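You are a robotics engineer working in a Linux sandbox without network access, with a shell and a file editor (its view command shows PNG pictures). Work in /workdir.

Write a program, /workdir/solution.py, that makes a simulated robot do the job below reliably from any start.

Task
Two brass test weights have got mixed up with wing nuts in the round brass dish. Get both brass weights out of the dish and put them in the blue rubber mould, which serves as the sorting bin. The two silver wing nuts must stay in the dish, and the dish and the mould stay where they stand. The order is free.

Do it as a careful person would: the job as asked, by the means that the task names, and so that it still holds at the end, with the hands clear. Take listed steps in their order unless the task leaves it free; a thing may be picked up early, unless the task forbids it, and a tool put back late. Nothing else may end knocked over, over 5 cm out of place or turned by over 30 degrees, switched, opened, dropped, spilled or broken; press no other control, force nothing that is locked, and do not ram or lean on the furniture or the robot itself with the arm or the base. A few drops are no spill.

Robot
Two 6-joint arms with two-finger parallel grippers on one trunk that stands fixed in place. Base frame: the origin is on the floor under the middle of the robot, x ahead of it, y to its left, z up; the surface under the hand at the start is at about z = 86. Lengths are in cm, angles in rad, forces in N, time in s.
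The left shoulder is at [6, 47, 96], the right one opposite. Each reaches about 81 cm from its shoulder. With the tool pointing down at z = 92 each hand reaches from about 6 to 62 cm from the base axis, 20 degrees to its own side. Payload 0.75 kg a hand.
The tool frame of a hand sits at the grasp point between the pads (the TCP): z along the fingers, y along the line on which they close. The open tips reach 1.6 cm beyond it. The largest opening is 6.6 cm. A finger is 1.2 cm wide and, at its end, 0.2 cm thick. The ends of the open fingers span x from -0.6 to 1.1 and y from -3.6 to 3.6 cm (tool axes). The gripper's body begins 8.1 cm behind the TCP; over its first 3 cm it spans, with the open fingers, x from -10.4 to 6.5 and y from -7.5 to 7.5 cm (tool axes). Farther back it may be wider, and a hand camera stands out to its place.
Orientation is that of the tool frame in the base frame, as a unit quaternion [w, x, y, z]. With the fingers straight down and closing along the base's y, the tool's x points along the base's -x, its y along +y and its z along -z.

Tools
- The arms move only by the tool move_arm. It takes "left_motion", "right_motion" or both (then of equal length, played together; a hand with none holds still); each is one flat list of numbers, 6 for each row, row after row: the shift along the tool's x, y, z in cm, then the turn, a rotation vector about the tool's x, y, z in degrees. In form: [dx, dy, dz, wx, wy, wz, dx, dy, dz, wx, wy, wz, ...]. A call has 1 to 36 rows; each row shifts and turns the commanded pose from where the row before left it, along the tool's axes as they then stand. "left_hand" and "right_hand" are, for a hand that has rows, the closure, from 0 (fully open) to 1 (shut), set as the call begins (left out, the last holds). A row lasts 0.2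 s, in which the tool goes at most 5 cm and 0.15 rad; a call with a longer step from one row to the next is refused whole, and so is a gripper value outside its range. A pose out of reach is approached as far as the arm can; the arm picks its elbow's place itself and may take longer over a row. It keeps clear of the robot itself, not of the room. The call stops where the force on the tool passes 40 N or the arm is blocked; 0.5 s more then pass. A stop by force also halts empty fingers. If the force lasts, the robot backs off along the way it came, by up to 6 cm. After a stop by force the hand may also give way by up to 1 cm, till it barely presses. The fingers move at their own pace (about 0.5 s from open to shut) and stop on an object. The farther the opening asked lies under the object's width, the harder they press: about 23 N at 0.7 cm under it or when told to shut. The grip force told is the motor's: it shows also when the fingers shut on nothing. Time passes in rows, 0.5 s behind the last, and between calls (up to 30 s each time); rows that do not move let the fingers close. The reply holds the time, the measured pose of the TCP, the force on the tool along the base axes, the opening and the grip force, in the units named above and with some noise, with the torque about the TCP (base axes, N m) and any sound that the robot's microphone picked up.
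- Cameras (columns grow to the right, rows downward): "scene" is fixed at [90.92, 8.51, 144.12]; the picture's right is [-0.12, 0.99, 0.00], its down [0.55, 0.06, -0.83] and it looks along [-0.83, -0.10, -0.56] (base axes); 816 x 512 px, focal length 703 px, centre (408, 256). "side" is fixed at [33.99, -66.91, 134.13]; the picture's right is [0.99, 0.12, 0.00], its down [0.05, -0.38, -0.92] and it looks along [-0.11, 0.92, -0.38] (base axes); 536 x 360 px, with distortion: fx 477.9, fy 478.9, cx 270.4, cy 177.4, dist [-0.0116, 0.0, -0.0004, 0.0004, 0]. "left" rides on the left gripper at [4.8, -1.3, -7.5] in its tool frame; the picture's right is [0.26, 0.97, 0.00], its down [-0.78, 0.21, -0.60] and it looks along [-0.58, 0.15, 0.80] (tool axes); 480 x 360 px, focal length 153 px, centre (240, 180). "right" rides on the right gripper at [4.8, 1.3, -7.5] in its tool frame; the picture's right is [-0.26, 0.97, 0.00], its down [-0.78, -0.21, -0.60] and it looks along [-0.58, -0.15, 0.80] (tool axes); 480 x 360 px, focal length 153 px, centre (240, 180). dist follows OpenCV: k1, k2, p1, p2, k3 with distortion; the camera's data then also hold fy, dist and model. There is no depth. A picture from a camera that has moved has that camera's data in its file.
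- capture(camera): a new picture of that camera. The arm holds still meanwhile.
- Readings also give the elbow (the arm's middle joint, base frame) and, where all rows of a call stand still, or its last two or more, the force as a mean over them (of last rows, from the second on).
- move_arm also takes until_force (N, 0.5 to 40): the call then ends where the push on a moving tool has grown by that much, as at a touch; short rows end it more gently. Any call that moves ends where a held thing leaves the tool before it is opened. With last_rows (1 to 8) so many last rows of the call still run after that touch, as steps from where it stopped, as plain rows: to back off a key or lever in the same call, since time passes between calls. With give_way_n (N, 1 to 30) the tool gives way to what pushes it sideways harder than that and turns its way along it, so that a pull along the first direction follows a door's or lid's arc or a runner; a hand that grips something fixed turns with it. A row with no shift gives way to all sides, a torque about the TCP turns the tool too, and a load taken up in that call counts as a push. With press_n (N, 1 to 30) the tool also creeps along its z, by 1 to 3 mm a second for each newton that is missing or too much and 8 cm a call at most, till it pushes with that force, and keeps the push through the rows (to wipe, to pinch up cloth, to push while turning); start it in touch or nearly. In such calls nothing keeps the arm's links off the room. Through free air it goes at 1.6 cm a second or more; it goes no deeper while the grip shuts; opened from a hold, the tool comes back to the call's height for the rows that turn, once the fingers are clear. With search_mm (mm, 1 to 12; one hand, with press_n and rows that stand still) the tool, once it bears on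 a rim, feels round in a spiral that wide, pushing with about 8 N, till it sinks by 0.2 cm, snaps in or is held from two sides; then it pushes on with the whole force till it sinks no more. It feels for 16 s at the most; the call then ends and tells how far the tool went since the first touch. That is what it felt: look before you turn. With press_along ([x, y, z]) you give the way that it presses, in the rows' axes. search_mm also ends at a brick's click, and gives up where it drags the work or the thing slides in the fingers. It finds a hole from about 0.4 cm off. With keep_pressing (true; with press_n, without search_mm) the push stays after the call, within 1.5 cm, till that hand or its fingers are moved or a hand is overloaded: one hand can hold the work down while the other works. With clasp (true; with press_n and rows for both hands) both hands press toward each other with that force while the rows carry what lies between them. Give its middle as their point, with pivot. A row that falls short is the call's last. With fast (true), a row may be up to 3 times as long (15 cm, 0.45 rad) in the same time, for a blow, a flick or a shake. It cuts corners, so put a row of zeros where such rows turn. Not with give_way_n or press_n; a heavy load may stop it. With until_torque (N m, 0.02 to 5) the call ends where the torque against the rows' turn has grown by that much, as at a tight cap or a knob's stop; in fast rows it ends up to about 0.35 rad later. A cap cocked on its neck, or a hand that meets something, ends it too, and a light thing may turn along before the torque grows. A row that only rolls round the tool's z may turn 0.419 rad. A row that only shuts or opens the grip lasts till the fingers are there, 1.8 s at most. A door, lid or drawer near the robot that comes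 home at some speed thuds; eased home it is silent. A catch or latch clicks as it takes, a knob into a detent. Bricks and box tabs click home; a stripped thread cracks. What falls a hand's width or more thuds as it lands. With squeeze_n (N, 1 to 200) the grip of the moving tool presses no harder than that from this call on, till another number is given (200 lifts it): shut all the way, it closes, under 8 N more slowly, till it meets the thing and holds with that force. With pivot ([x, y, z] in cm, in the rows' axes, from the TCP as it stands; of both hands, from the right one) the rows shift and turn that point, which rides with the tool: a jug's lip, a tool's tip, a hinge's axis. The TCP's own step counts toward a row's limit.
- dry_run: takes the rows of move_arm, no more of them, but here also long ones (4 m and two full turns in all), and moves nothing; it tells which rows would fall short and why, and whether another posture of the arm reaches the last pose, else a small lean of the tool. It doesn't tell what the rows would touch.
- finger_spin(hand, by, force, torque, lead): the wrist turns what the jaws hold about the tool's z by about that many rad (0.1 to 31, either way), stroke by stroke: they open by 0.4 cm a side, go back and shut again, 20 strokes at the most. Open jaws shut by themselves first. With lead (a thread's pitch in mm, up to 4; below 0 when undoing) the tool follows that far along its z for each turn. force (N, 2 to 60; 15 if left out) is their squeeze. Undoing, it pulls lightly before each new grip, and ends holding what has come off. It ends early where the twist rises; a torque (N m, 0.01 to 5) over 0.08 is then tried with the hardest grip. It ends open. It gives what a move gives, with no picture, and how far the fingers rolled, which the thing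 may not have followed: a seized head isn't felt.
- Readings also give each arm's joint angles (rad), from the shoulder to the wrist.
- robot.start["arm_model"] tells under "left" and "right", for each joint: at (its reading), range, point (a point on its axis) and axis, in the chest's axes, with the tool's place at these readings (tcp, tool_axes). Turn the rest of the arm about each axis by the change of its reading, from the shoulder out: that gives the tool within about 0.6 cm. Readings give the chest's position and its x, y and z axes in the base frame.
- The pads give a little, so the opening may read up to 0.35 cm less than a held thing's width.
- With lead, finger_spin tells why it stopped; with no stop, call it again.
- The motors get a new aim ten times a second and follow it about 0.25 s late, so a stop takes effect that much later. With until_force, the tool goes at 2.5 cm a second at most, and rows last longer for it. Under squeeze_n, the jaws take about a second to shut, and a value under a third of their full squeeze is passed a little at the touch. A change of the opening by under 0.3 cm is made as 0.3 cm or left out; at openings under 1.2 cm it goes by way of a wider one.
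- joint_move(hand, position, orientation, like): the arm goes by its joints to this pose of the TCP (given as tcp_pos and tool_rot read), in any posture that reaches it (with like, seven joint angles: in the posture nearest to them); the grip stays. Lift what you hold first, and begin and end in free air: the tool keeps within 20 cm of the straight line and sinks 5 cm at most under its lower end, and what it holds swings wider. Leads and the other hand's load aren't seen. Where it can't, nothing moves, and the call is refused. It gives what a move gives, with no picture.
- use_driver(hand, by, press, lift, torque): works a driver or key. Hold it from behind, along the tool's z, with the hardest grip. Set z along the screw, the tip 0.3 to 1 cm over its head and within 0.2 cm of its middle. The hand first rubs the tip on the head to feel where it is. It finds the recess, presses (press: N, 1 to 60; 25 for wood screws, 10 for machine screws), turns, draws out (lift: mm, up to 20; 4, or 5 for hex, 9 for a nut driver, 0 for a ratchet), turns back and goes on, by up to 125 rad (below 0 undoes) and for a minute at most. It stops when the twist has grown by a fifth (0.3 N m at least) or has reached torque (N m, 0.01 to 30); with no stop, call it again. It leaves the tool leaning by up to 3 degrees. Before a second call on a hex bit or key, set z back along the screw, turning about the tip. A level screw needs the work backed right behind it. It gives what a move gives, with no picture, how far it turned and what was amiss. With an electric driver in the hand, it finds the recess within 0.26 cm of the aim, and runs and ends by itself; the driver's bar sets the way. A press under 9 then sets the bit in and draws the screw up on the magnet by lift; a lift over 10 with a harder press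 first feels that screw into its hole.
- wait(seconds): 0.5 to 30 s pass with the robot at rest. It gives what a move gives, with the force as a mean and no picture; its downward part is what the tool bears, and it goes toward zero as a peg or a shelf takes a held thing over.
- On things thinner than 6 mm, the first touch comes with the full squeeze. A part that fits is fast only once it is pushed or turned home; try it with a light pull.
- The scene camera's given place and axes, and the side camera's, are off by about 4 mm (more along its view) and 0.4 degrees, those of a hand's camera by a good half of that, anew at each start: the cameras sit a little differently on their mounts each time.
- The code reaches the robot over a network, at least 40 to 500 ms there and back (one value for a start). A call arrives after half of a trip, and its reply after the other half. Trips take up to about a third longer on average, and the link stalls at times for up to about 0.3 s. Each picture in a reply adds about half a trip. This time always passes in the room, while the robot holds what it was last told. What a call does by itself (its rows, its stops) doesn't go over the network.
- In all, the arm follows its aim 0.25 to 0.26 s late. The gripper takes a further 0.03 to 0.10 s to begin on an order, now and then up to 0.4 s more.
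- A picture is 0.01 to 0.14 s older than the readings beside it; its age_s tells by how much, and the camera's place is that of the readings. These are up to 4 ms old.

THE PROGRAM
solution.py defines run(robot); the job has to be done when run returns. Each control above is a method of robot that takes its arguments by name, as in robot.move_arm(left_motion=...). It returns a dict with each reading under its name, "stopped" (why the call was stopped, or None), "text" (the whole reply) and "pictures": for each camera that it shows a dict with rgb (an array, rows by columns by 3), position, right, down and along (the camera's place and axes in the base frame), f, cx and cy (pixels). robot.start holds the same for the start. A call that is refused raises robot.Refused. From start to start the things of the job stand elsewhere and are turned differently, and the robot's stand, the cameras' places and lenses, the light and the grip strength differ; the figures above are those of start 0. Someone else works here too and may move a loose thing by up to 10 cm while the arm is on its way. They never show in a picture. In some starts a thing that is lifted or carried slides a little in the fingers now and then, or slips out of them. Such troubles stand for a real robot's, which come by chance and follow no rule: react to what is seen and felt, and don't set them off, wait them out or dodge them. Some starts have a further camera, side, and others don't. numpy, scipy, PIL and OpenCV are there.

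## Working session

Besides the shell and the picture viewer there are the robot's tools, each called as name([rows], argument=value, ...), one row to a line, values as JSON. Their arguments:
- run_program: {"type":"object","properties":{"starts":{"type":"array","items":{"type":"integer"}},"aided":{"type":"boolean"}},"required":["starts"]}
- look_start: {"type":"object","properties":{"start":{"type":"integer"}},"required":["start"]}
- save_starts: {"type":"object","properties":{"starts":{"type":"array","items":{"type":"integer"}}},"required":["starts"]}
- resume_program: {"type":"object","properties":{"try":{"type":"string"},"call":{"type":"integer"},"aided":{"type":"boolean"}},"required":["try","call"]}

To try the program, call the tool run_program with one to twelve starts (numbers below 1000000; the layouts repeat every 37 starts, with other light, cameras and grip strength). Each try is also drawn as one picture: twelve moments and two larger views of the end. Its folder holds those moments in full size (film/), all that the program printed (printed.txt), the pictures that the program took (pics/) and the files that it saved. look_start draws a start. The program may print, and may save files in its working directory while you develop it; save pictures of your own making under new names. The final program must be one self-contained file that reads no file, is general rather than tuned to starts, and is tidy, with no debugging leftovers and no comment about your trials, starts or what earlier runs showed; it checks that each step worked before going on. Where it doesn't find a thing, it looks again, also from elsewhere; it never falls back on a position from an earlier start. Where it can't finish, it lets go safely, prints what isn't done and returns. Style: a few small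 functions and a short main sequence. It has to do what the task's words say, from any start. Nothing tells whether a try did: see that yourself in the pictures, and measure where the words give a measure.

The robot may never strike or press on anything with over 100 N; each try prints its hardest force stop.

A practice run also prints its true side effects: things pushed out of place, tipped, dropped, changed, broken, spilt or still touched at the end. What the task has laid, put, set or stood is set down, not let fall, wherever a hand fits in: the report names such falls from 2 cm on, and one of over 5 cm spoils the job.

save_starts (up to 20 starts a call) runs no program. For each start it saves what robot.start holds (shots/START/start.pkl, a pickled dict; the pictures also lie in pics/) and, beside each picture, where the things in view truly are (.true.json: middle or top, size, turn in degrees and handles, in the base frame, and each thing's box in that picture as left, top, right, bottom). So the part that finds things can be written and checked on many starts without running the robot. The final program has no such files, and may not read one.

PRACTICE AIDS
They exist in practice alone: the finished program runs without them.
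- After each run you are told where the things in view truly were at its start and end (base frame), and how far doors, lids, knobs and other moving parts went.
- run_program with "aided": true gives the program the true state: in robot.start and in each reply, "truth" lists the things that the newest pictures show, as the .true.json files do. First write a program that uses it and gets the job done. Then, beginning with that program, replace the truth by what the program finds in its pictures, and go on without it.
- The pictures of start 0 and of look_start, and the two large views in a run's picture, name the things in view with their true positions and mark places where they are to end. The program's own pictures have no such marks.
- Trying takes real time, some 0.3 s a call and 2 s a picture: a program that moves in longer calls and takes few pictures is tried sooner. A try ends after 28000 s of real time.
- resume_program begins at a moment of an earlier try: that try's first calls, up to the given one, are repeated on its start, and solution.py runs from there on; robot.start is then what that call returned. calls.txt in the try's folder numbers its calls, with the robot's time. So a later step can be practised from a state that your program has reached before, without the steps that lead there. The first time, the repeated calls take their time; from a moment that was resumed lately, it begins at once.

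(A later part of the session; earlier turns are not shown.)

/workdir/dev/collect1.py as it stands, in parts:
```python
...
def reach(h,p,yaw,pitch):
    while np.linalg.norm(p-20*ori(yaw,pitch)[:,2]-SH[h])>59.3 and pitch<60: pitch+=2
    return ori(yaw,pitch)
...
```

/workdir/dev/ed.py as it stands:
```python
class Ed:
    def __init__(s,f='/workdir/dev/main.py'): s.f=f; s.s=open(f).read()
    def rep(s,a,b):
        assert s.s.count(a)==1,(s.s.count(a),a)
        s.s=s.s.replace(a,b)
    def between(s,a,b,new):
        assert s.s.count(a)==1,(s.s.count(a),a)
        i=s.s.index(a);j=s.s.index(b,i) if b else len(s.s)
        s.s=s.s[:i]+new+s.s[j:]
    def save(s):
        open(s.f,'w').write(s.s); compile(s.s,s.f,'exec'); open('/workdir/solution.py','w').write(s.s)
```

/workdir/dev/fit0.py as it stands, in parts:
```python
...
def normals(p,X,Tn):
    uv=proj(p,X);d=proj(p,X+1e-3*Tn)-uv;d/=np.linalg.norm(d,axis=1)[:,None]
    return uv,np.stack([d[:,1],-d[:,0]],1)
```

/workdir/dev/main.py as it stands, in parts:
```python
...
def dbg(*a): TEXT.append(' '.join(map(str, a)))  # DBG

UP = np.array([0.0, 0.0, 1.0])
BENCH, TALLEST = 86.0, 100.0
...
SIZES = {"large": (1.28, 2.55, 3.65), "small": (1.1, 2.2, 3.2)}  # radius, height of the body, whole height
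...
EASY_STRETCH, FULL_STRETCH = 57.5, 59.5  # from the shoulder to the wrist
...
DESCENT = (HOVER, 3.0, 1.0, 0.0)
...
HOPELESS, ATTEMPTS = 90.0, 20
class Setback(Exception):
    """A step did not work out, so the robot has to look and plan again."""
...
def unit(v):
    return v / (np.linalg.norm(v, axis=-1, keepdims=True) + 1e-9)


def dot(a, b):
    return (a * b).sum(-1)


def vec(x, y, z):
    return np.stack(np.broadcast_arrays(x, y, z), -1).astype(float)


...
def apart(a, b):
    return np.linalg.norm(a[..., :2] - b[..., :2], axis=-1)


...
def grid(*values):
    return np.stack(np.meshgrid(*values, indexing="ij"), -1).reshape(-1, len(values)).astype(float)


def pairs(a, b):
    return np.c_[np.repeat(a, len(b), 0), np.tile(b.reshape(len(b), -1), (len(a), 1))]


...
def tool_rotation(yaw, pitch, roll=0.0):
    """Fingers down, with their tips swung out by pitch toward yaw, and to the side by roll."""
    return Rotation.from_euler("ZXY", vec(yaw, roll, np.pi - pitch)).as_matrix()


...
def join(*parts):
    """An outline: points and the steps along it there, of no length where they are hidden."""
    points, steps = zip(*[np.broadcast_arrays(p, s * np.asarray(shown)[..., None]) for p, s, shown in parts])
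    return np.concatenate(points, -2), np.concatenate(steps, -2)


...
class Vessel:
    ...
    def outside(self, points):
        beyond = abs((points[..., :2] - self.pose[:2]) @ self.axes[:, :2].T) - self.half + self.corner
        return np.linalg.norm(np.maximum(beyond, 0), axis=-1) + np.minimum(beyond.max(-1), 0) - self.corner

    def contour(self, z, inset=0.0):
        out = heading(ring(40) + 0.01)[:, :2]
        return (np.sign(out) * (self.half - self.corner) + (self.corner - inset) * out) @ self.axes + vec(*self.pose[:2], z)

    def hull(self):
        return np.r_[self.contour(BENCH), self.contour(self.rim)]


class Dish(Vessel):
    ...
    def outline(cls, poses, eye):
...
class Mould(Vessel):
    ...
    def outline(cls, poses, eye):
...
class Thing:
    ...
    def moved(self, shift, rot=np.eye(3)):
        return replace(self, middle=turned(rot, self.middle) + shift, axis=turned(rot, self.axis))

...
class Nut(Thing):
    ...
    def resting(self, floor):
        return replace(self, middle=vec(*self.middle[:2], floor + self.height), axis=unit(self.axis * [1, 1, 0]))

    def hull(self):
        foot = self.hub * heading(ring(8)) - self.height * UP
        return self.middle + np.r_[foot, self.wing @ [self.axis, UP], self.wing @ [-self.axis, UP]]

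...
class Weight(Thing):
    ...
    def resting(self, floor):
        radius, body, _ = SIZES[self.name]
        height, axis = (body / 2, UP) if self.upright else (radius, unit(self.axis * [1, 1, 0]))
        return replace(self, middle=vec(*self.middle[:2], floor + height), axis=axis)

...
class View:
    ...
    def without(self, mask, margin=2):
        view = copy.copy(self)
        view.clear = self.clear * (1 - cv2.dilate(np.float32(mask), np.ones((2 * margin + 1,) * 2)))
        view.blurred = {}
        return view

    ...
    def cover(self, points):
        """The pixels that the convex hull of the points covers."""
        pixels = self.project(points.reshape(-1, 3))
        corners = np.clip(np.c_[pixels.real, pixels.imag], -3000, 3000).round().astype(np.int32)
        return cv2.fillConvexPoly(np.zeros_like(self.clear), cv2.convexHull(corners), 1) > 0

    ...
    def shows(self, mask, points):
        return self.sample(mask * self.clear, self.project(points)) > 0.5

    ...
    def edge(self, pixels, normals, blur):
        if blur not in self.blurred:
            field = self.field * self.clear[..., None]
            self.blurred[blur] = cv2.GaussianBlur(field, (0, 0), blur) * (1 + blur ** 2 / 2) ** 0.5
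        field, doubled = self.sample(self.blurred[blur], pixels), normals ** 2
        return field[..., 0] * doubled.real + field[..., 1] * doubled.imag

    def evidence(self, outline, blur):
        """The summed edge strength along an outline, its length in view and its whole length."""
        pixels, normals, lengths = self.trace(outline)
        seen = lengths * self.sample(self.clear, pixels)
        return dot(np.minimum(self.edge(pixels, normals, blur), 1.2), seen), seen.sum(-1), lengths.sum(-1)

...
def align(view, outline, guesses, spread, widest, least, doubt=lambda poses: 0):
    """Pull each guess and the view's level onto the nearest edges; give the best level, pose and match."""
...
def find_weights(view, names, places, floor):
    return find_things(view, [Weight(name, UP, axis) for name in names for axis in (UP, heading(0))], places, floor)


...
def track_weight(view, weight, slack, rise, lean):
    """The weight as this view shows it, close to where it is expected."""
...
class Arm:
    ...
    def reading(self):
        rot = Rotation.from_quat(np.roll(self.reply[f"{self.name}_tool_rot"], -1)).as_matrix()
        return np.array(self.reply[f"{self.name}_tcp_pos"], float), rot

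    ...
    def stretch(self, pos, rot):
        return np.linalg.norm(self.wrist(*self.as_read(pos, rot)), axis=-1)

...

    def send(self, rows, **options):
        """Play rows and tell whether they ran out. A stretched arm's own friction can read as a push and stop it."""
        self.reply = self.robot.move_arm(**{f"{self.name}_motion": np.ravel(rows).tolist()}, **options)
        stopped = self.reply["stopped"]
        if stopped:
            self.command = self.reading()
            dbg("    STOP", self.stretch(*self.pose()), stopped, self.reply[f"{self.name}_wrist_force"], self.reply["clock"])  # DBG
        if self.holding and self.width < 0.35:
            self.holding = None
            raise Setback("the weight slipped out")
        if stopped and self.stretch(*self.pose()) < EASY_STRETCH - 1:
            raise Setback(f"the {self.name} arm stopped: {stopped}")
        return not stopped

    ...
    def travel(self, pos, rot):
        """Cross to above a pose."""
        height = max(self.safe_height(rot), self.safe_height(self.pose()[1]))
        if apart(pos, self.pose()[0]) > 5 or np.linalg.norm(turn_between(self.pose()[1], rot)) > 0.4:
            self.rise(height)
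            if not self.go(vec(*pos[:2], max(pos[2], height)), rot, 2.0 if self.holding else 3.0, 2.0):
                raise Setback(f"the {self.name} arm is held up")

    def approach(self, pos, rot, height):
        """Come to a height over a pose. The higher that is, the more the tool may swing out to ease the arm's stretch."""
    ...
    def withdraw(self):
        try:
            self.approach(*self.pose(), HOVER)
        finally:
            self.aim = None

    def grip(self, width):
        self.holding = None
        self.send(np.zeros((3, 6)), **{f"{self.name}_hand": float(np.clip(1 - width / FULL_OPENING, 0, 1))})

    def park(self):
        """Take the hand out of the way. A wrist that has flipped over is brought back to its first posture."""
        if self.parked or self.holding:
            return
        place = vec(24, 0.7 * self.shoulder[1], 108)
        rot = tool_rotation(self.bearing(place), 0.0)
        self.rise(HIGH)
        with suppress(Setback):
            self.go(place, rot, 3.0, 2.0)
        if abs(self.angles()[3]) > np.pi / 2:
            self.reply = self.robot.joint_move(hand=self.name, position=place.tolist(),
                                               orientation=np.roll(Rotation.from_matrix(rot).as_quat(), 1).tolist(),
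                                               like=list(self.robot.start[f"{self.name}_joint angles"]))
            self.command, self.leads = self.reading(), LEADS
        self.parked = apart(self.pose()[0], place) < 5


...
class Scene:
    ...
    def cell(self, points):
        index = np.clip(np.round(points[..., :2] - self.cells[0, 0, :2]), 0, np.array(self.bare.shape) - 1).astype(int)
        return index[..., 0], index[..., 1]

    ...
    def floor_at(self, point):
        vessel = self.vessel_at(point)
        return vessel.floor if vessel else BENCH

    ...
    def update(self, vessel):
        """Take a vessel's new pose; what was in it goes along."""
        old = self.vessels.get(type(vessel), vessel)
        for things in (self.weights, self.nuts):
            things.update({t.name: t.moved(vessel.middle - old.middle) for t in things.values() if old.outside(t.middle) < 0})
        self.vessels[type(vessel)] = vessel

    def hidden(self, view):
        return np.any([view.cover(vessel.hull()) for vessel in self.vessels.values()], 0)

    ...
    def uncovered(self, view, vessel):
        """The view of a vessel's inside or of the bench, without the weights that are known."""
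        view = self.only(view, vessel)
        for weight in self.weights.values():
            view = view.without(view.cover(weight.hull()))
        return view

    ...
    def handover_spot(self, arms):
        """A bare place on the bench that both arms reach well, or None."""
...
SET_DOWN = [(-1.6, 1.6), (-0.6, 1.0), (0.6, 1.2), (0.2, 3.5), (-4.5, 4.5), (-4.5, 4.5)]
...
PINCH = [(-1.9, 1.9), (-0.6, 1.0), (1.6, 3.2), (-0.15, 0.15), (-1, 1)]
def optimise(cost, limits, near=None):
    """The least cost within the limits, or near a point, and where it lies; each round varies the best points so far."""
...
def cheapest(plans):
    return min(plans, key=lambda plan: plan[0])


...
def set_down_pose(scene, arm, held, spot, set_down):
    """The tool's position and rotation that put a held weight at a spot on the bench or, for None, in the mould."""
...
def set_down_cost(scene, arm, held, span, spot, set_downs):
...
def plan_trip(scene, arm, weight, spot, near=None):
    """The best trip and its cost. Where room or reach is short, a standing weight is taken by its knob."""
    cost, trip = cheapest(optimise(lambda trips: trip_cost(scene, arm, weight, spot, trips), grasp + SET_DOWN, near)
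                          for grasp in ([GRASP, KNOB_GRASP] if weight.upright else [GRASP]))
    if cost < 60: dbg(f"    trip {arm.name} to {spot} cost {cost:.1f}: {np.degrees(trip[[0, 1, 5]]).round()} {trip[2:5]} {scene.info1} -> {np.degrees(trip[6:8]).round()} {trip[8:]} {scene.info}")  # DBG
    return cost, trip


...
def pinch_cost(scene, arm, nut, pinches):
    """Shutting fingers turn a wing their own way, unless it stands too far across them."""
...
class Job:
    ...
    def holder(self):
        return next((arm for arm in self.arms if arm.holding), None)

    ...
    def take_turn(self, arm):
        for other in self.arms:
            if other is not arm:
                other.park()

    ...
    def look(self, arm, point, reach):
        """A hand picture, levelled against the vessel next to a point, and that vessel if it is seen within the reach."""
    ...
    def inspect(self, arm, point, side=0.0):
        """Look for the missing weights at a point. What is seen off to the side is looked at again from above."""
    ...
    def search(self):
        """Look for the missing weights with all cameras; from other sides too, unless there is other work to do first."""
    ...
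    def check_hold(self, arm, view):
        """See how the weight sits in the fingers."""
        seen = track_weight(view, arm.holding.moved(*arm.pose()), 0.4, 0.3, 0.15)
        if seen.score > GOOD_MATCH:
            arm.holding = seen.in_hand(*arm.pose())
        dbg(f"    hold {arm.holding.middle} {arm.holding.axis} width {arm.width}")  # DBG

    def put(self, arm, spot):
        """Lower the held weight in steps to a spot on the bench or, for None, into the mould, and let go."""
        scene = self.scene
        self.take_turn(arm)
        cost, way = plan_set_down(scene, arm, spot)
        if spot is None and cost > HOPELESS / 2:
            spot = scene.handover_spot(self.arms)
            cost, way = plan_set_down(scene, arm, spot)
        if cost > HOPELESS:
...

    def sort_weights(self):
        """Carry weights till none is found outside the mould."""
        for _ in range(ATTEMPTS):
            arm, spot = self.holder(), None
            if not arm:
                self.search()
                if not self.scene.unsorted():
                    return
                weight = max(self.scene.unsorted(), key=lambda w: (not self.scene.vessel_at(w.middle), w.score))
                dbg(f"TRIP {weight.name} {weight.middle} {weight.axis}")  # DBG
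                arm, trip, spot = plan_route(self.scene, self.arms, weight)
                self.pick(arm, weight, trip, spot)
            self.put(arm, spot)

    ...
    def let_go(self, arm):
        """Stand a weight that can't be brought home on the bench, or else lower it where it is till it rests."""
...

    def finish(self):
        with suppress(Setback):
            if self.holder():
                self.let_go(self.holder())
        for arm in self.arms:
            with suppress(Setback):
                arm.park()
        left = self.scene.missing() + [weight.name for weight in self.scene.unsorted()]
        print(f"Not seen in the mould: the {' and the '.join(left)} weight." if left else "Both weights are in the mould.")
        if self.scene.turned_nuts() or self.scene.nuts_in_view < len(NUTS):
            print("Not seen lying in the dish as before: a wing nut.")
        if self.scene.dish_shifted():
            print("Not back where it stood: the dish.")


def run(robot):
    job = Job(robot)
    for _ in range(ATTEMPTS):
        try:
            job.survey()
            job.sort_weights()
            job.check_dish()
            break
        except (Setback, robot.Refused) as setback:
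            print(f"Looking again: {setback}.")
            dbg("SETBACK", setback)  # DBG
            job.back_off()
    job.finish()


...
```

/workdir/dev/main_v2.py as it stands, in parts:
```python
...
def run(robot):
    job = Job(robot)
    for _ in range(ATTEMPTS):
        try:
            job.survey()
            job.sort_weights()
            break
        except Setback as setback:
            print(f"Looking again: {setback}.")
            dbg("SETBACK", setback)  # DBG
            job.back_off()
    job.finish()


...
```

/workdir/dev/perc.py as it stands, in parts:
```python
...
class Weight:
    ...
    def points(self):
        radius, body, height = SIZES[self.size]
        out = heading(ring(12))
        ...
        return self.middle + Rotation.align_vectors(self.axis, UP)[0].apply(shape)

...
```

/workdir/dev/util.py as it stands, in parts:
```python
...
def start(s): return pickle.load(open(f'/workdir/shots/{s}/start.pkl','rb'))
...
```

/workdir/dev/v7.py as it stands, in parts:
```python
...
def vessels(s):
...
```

```bash
cd /workdir; cp dev/main.py dev/main_v6.py; cat > dev/build.py <<'E'
import ast,re,sys
src=open('/workdir/dev/main.py').read()
out='\n'.join(l for l in src.split('\n') if not l.endswith('# DBG')).rstrip()+'\n'
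tree=ast.parse(out)
dest=sys.argv[1] if len(sys.argv)>1 else '/workdir/dev/clean.py'
open(dest,'w').write(out)
print(dest,len(out.split('\n')),'lines')
for w in ('dbg','DBG','pickle','LOG','MOVES','TEXT','info','truth','open\\('):
    if re.search(r'\b'+w,out): print('LEFTOVER',w)
names=[]
for n in ast.walk(tree):
    if isinstance(n,(ast.FunctionDef,ast.ClassDef)): names.append(n.name)
    if isinstance(n,ast.Name) and isinstance(n.ctx,ast.Store): names.append(n.id)
    if isinstance(n,ast.Attribute) and isinstance(n.ctx,ast.Store): names.append(n.attr)
    if isinstance(n,ast.alias): names.append(n.asname or n.name)
for n in sorted(set(names)):
    if len(re.findall(r'\b'+n+r'\b',out))<2 and n not in('run',): print('UNUSED',n)
for f in ast.walk(tree):
    if isinstance(f,ast.FunctionDef):
        st={n.id for n in ast.walk(f) if isinstance(n,ast.Name) and isinstance(n.ctx,ast.Store)}|{a.arg for a in f.args.args}
        ld={n.id for n in ast.walk(f) if isinstance(n,ast.Name) and isinstance(n.ctx,ast.Load)}
        u=st-ld-{'_','self','cls'}
        if u: print('unused local',f.name,u)
        if f.end_lineno-f.lineno>24: print('long fn',f.name,f.end_lineno-f.lineno+1)
for i,l in enumerate(out.split('\n')):
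    if len(l)>120: print(i+1,len(l),l.strip())
E
python3 dev/build.py
```

```text
/workdir/dev/clean.py 1323 lines
long fn outline 27
long fn put 29
136 121 HAND_BODY = np.r_[grid((-2, 2), np.linspace(-7.5, 7.5, 7), [-7.8]), grid(np.linspace(-10.4, -4, 4), (-2.2, 2.2), [-8.5])]
152 124 return (np.sign(out) * (self.half - self.corner) + (self.corner - inset) * out) @ self.axes + vec(*self.pose[:2], z)
221 127 along, across, up = np.moveaxis((points - self.middle) @ np.transpose([self.axis, np.cross(UP, self.axis), UP]), -1, 0)
228 127 return 0.6 * view.shows(~view.masks["silver"], poses[:, None, :3] + along * unit(poses[:, None, 3:]) + up * UP).mean(1)
235 127 parts = [(top, around, abs(dot(out, across)) > 0.5), (top - self.height * UP, around, dot(out, unit(eye - top)) > 0.2)]
266 129 return np.minimum(np.maximum(out - radius, abs(along) - body / 2), np.maximum(out - 0.5, abs(along) - height + body / 2))
296 121 parts.append((foot + wide * limb + start * axis + (np.arange(count)[:, None] + 0.5) * step, step, shown))
298 129 parts.append((foot + radius * out[:, cos > 0.5] + share * body * axis, 0.16 * body * axis, side_shown[:, cos > 0.5]))
413 125 strength = view.edge(pixels[..., None] + offsets * normals[..., None], normals[..., None], 0.6 if width < 4 else 1.5)
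437 126 level, pose, score = align(view, kind.outline, guesses, np.r_[view.slack, 2, 2, 0.2][:3 + len(expected.pose)], 6, 0.4,
446 125 total, seen, _ = view.evidence(weight.outline(pairs(weight.middle[None], np.outer((1, -1), weight.axis)), view.eye), 1.0)
596 123 return tool_rotation(yaw, pitches[self.stretch(pos, tool_rotation(yaw, pitches)) < EASY_STRETCH].min(initial=most))
690 122 """Come to a height over a pose. The higher that is, the more the tool may swing out to ease the arm's stretch."""
764 126 things.update({t.name: t.moved(vessel.middle - old.middle) for t in things.values() if old.outside(t.middle) < 0})
772 124 return view.without(~view.cover(vessel.contour(vessel.rim, vessel.wall + 0.15)) if vessel else self.hidden(view), 1)
784 123 self.tops = np.minimum(self.tops, np.where(view.shows(low, self.cells + height * UP), BENCH + height, TALLEST))
791 130 bench = cv2.fillConvexPoly(np.zeros(self.bare.shape), cv2.convexHull(cv2.findNonZero(np.uint8(self.bare | on_vessel))), 1)
799 128 return sum(apart(nut.middle, self.nuts[name].middle) if name in self.nuts else 3 for name, nut in zip(names, found))
818 121 self.weights.update((w.name, w) for w in find_weights(self.uncovered(view, vessel), names, places, vessel.floor))
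835 126 clear = (ndimage.maximum_filter(self.clutter, 4)[self.cell(sight)] < np.maximum(sight[..., 2], Dish.rim) + 0.5).all(1)
840 121 """The least gap from each set of points, and from each camera's housing, to the floor and the vessels' walls."""
850 128 """What speaks against each tool pose at a thing, or with it at a goal: tight gaps, the arm's posture, past failures."""
856 124 lower, upper = np.concatenate([fingers] + sweep + load, 1), np.concatenate([fingers[:, 8::9], body, camera - UP], 1)
857 130 tall = np.clip(ndimage.maximum_filter(self.tops, 3)[self.cell(upper)] - np.maximum(upper[..., 2], BENCH + 6), 0, 2).sum(1)
889 121 """The least cost within the limits, or near a point, and where it lies; each round varies the best points so far."""
908 121 """The weight that a grip of this width holds, across or by its ends, with nothing else between the pads; or None."""
970 122 cost, way = optimise(lambda ways: set_down_cost(scene, arm, arm.holding, arm.width + 0.1, spot, ways), SET_DOWN, near)
984 124 routes.append((cost + 6 + min(plan_trip(scene, other, landed, None)[0] for other in arms), trip, arm, spot))
1008 126 cost, pinch, arm = cheapest((*optimise(lambda pinches: pinch_cost(scene, arm, nut, pinches), PINCH), arm) for arm in arms)
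1073 122 """A hand picture, levelled against the vessel next to a point, and that vessel if it is seen within the reach."""
1110 122 """Look for the missing weights with all cameras; from other sides too, unless there is other work to do first."""
1113 124 points = sorted((vessel.middle for vessel in scene.vessels.values()), key=lambda point: apart(point, self.clue))
1139 138 seen = track_weight(view, expected, 1.6 if first and not inside else 0.6, 0.1 if vessel else 0.3, 0.02 if weight.upright else 0.1)
1146 128 """Bring the open fingers round a weight in steps, with a look after each; give the weight and trip as they then are."""
1199 135 view, vessel = self.look(arm, scene.vessels[Mould].middle if spot is None else spot, 3.5) if height else (arm.view(), True)
1304 123 print(f"Not seen in the mould: the {' and the '.join(left)} weight." if left else "Both weights are in the mould.")
```

```bash
cd /workdir/dev; cat > e30.py <<'E'
from ed import Ed
e=Ed()
e.rep('''HAND_BODY = np.r_[grid((-2, 2), np.linspace(-7.5, 7.5, 7), [-7.8]), grid(np.linspace(-10.4, -4, 4), (-2.2, 2.2), [-8.5])]''',
'''HAND_BODY = np.r_[grid((-2, 2), np.linspace(-7.5, 7.5, 7), [-7.8]),
                  grid(np.linspace(-10.4, -4, 4), (-2.2, 2.2), [-8.5])]''')
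e.rep('''        return (np.sign(out) * (self.half - self.corner) + (self.corner - inset) * out) @ self.axes + vec(*self.pose[:2], z)''',
'''        plan = np.sign(out) * (self.half - self.corner) + (self.corner - inset) * out
        return plan @ self.axes + vec(*self.pose[:2], z)''')
e.rep('''        along, across, up = np.moveaxis((points - self.middle) @ np.transpose([self.axis, np.cross(UP, self.axis), UP]), -1, 0)''',
'''        frame = np.transpose([self.axis, np.cross(UP, self.axis), UP])
        along, across, up = np.moveaxis((points - self.middle) @ frame, -1, 0)''')
e.rep('''        return 0.6 * view.shows(~view.masks["silver"], poses[:, None, :3] + along * unit(poses[:, None, 3:]) + up * UP).mean(1)''',
'''        tops = poses[:, None, :3] + along * unit(poses[:, None, 3:]) + up * UP
        return 0.6 * view.shows(~view.masks["silver"], tops).mean(1)''')
e.rep('''        parts = [(top, around, abs(dot(out, across)) > 0.5), (top - self.height * UP, around, dot(out, unit(eye - top)) > 0.2)]''',
'''        parts = [(top, around, abs(dot(out, across)) > 0.5),
                 (top - self.height * UP, around, dot(out, unit(eye - top)) > 0.2)]''')
e.rep('''        return np.minimum(np.maximum(out - radius, abs(along) - body / 2), np.maximum(out - 0.5, abs(along) - height + body / 2))''',
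'''        return np.minimum(np.maximum(out - radius, abs(along) - body / 2),
                          np.maximum(out - 0.5, abs(along) - height + body / 2))''')
e.rep('''                parts.append((foot + wide * limb + start * axis + (np.arange(count)[:, None] + 0.5) * step, step, shown))''',
'''                parts.append((foot + wide * limb + start * axis + np.arange(0.5, count)[:, None] * step, step, shown))''')
e.rep('''            parts.append((foot + radius * out[:, cos > 0.5] + share * body * axis, 0.16 * body * axis, side_shown[:, cos > 0.5]))''',
'''            streaks = foot + radius * out[:, cos > 0.5] + share * body * axis
            parts.append((streaks, 0.16 * body * axis, side_shown[:, cos > 0.5]))''')
e.rep('''        strength = view.edge(pixels[..., None] + offsets * normals[..., None], normals[..., None], 0.6 if width < 4 else 1.5)''',
'''        beside = pixels[..., None] + offsets * normals[..., None]
        strength = view.edge(beside, normals[..., None], 0.6 if width < 4 else 1.5)''')
e.rep('''        level, pose, score = align(view, kind.outline, guesses, np.r_[view.slack, 2, 2, 0.2][:3 + len(expected.pose)], 6, 0.4,''',
'''        spread = np.r_[view.slack, 2, 2, 0.2][:3 + len(expected.pose)]
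        level, pose, score = align(view, kind.outline, guesses, spread, 6, 0.4,''')
e.rep('''    total, seen, _ = view.evidence(weight.outline(pairs(weight.middle[None], np.outer((1, -1), weight.axis)), view.eye), 1.0)''',
'''    both_ways = pairs(weight.middle[None], np.outer((1, -1), weight.axis))
    total, seen, _ = view.evidence(weight.outline(both_ways, view.eye), 1.0)''')
e.rep('''        return tool_rotation(yaw, pitches[self.stretch(pos, tool_rotation(yaw, pitches)) < EASY_STRETCH].min(initial=most))''',
'''        easy = self.stretch(pos, tool_rotation(yaw, pitches)) < EASY_STRETCH
        return tool_rotation(yaw, pitches[easy].min(initial=most))''')
e.rep('''"""Come to a height over a pose. The higher that is, the more the tool may swing out to ease the arm's stretch."""''',
'''"""Come to a height over a pose. The higher that is, the more the tool may swing out to ease the stretch."""''')
e.rep('''            things.update({t.name: t.moved(vessel.middle - old.middle) for t in things.values() if old.outside(t.middle) < 0})''',
'''            inside = [thing for thing in things.values() if old.outside(thing.middle) < 0]
            things.update((thing.name, thing.moved(vessel.middle - old.middle)) for thing in inside)''')
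e.rep('''        return view.without(~view.cover(vessel.contour(vessel.rim, vessel.wall + 0.15)) if vessel else self.hidden(view), 1)''',
'''        rest = ~view.cover(vessel.contour(vessel.rim, vessel.wall + 0.15)) if vessel else self.hidden(view)
        return view.without(rest, 1)''')
e.rep('''            self.tops = np.minimum(self.tops, np.where(view.shows(low, self.cells + height * UP), BENCH + height, TALLEST))''',
'''            free = view.shows(low, self.cells + height * UP)
            self.tops = np.minimum(self.tops, np.where(free, BENCH + height, TALLEST))''')
e.rep('''        bench = cv2.fillConvexPoly(np.zeros(self.bare.shape), cv2.convexHull(cv2.findNonZero(np.uint8(self.bare | on_vessel))), 1)''',
'''        corners = cv2.convexHull(cv2.findNonZero(np.uint8(self.bare | on_vessel)))
        bench = cv2.fillConvexPoly(np.zeros(self.bare.shape), corners, 1)''')
e.rep('''            return sum(apart(nut.middle, self.nuts[name].middle) if name in self.nuts else 3 for name, nut in zip(names, found))''',
'''            return sum(apart(nut.middle, self.nuts[name].middle) if name in self.nuts else 3
                       for name, nut in zip(names, found))''')
e.rep('''        self.weights.update((w.name, w) for w in find_weights(self.uncovered(view, vessel), names, places, vessel.floor))''',
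'''        for weight in find_weights(self.uncovered(view, vessel), names, places, vessel.floor):
            self.weights[weight.name] = weight''')
e.rep('''        clear = (ndimage.maximum_filter(self.clutter, 4)[self.cell(sight)] < np.maximum(sight[..., 2], Dish.rim) + 0.5).all(1)''',
'''        tops = ndimage.maximum_filter(self.clutter, 4)[self.cell(sight)]
        clear = (tops < np.maximum(sight[..., 2], Dish.rim) + 0.5).all(1)''')
e.rep('''"""The least gap from each set of points, and from each camera's housing, to the floor and the vessels' walls."""''',
'''"""The least gap from each set of points, and from each camera's housing, to the floor and the walls."""''')
e.rep('''"""What speaks against each tool pose at a thing, or with it at a goal: tight gaps, the arm's posture, past failures."""''',
'''"""What speaks against each tool pose at a thing, or with it at a goal: tight gaps, posture, setbacks."""''')
e.rep('''        lower, upper = np.concatenate([fingers] + sweep + load, 1), np.concatenate([fingers[:, 8::9], body, camera - UP], 1)
        tall = np.clip(ndimage.maximum_filter(self.tops, 3)[self.cell(upper)] - np.maximum(upper[..., 2], BENCH + 6), 0, 2).sum(1)''',
'''        lower = np.concatenate([fingers] + sweep + load, 1)
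        upper = np.concatenate([fingers[:, 8::9], body, camera - UP], 1)
        tops = ndimage.maximum_filter(self.tops, 3)[self.cell(upper)]
        tall = np.clip(tops - np.maximum(upper[..., 2], BENCH + 6), 0, 2).sum(1)''')
e.rep('''"""The least cost within the limits, or near a point, and where it lies; each round varies the best points so far."""''',
'''"""The least cost within the limits, or near a point, and where it lies; each round varies the best points."""''')
e.rep('''"""The weight that a grip of this width holds, across or by its ends, with nothing else between the pads; or None."""''',
'''"""The weight that alone fills a grip of this width, across or by its ends; or None."""''')
e.rep('''    cost, way = optimise(lambda ways: set_down_cost(scene, arm, arm.holding, arm.width + 0.1, spot, ways), SET_DOWN, near)
    dbg(f"    set down {arm.name} at {spot} cost {cost:.1f}: {np.degrees(way[:2]).round()} {way[2:]} {scene.info}")  # DBG
    return cost, way''',
'''    return optimise(lambda ways: set_down_cost(scene, arm, arm.holding, arm.width + 0.1, spot, ways), SET_DOWN, near)
_plan_set_down = plan_set_down  # DBG
def plan_set_down(scene, arm, spot, near=None):  # DBG
    cost, way = _plan_set_down(scene, arm, spot, near)  # DBG
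    dbg(f"    set down {arm.name} at {spot} cost {cost:.1f}: {np.degrees(way[:2]).round()} {way[2:]} {scene.info}")  # DBG
    return cost, way  # DBG''')
e.rep('''                routes.append((cost + 6 + min(plan_trip(scene, other, landed, None)[0] for other in arms), trip, arm, spot))''',
'''                onward = min(plan_trip(scene, other, landed, None)[0] for other in arms)
                routes.append((cost + 6 + onward, trip, arm, spot))''')
e.rep('''    cost, pinch, arm = cheapest((*optimise(lambda pinches: pinch_cost(scene, arm, nut, pinches), PINCH), arm) for arm in arms)''',
'''    cost, pinch, arm = cheapest((*optimise(lambda pinches: pinch_cost(scene, arm, nut, pinches), PINCH), arm)
                                for arm in arms)''')
e.rep('''"""A hand picture, levelled against the vessel next to a point, and that vessel if it is seen within the reach."""''',
'''"""A hand picture, levelled against the vessel next to a point, and that vessel if seen within the reach."""''')
e.rep('''"""Look for the missing weights with all cameras; from other sides too, unless there is other work to do first."""''',
'''"""Look for the missing weights with all cameras; from other sides too, unless one waits to be carried."""''')
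e.rep('''            points = sorted((vessel.middle for vessel in scene.vessels.values()), key=lambda point: apart(point, self.clue))''',
'''            points = [vessel.middle for vessel in scene.vessels.values()]
            points.sort(key=lambda point: apart(point, self.clue))''')
e.rep('''        seen = track_weight(view, expected, 1.6 if first and not inside else 0.6, 0.1 if vessel else 0.3, 0.02 if weight.upright else 0.1)''',
'''        seen = track_weight(view, expected, slack=1.6 if first and not inside else 0.6,
                            rise=0.1 if vessel else 0.3, lean=0.02 if weight.upright else 0.1)''')
e.rep('''"""Bring the open fingers round a weight in steps, with a look after each; give the weight and trip as they then are."""''',
'''"""Bring the open fingers round a weight in steps, with a look after each; give weight and trip anew."""''')
e.between('''    def put(self, arm, spot):''','''    def sort_weights(self):''','''    def lower(self, arm, spot, way):
        """Bring the held weight down to its place in steps, with a look after each; give the set-down anew."""
        scene = self.scene
        arm.travel(*set_down_pose(scene, arm, arm.holding, spot, way))
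        for height in DESCENT:
            arm.approach(*set_down_pose(scene, arm, arm.holding, spot, way), height)
            place = scene.vessels[Mould].middle if spot is None else spot
            view, vessel = self.look(arm, place, 3.5) if height else (arm.view(), None)
            if spot is None and not vessel and height > 1:
                raise Setback("the mould is no longer where it was")
            self.check_hold(arm, view)
            if height > 1:
                way = plan_set_down(scene, arm, spot, way)[1]
        return way

    def put(self, arm, spot):
        """Set the held weight down at a spot on the bench or, for None, in the mould, and see that it is there."""
        scene = self.scene
        self.take_turn(arm)
        cost, way = plan_set_down(scene, arm, spot)
        if spot is None and cost > HOPELESS / 2:
            spot = scene.handover_spot(self.arms)
            cost, way = plan_set_down(scene, arm, spot)
        if cost > HOPELESS:
            raise Setback("there is no place to set the weight down")
        _, _, play, drop, _, _ = self.lower(arm, spot, way)
        weight = arm.holding.moved(*arm.pose())
        fall = weight.hull()[:, 2].min() - scene.floor_at(weight.middle)
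        dbg(f"    release at {weight.middle} {weight.axis} fall {fall:.2f}")  # DBG
        if fall > drop + 1.0 or spot is None and scene.vessels[Mould].outside(weight.middle) > -1.2:
            raise Setback("the weight did not get down to its place")
        arm.grip(arm.width + 0.1 + play)
        arm.withdraw()
        if spot is None:
            scene.weights[weight.name] = weight.resting(Mould.floor)
        self.clue = weight.middle
        self.inspect(arm, weight.middle)

''')
e.rep('''        print(f"Not seen in the mould: the {' and the '.join(left)} weight." if left else "Both weights are in the mould.")
''','''        for name in SIZES:
            print(f"The {name} weight is {'not seen ' if name in left else ''}in the mould.")
''')
e.rep('''            print("Not seen lying in the dish as before: a wing nut.")''','''            print("A wing nut is not seen lying in the dish as before.")''')
e.rep('''            print("Not back where it stood: the dish.")''','''            print("The dish is not back where it stood.")''')
e.rep('''    def finish(self):
        with suppress(Setback):
            if self.holder():
                self.let_go(self.holder())
        for arm in self.arms:
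            with suppress(Setback):
                arm.park()
        left''','''    def clear_hands(self):
        with suppress(Setback):
            if self.holder():
                self.let_go(self.holder())
        for arm in self.arms:
            with suppress(Setback):
                arm.park()

    def report(self):
        left''')
e.rep('''    job.finish()''','''    job.clear_hands()
    job.report()''')
# refusals become setbacks
e.rep('''    def send(self, rows, **options):''','''    def order(self, control, **arguments):
        try:
            self.reply = control(**arguments)
        except self.robot.Refused as refusal:
            raise Setback(f"the {self.name} arm refused to move: {refusal}") from refusal

    def send(self, rows, **options):''')
e.rep('''        self.reply = self.robot.move_arm(**{f"{self.name}_motion": np.ravel(rows).tolist()}, **options)''',
'''        self.order(self.robot.move_arm, **{f"{self.name}_motion": np.ravel(rows).tolist()}, **options)''')
e.rep('''            self.reply = self.robot.joint_move(hand=self.name, position=place.tolist(),
                                               orientation=np.roll(Rotation.from_matrix(rot).as_quat(), 1).tolist(),
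                                               like=list(self.robot.start[f"{self.name}_joint angles"]))''',
'''            self.order(self.robot.joint_move, hand=self.name, position=place.tolist(),
                       orientation=np.roll(Rotation.from_matrix(rot).as_quat(), 1).tolist(),
                       like=list(self.robot.start[f"{self.name}_joint angles"]))''')
e.rep('''        except (Setback, robot.Refused) as setback:''','''        except Setback as setback:''')
e.save()
E
python3 e30.py && python3 build.py
```

```text
/workdir/dev/clean.py 1363 lines
long fn outline 28
```

```bash
cd /workdir/dev; python3 - <<'E'
from ed import Ed
e=Ed()
e.rep('''        except self.robot.Refused as refusal:
''','''        except self.robot.Refused as refusal:
            self.command = self.reading()
''')
e.save()
E
python3 build.py
```

```text
/workdir/dev/clean.py 1364 lines
long fn outline 28
```

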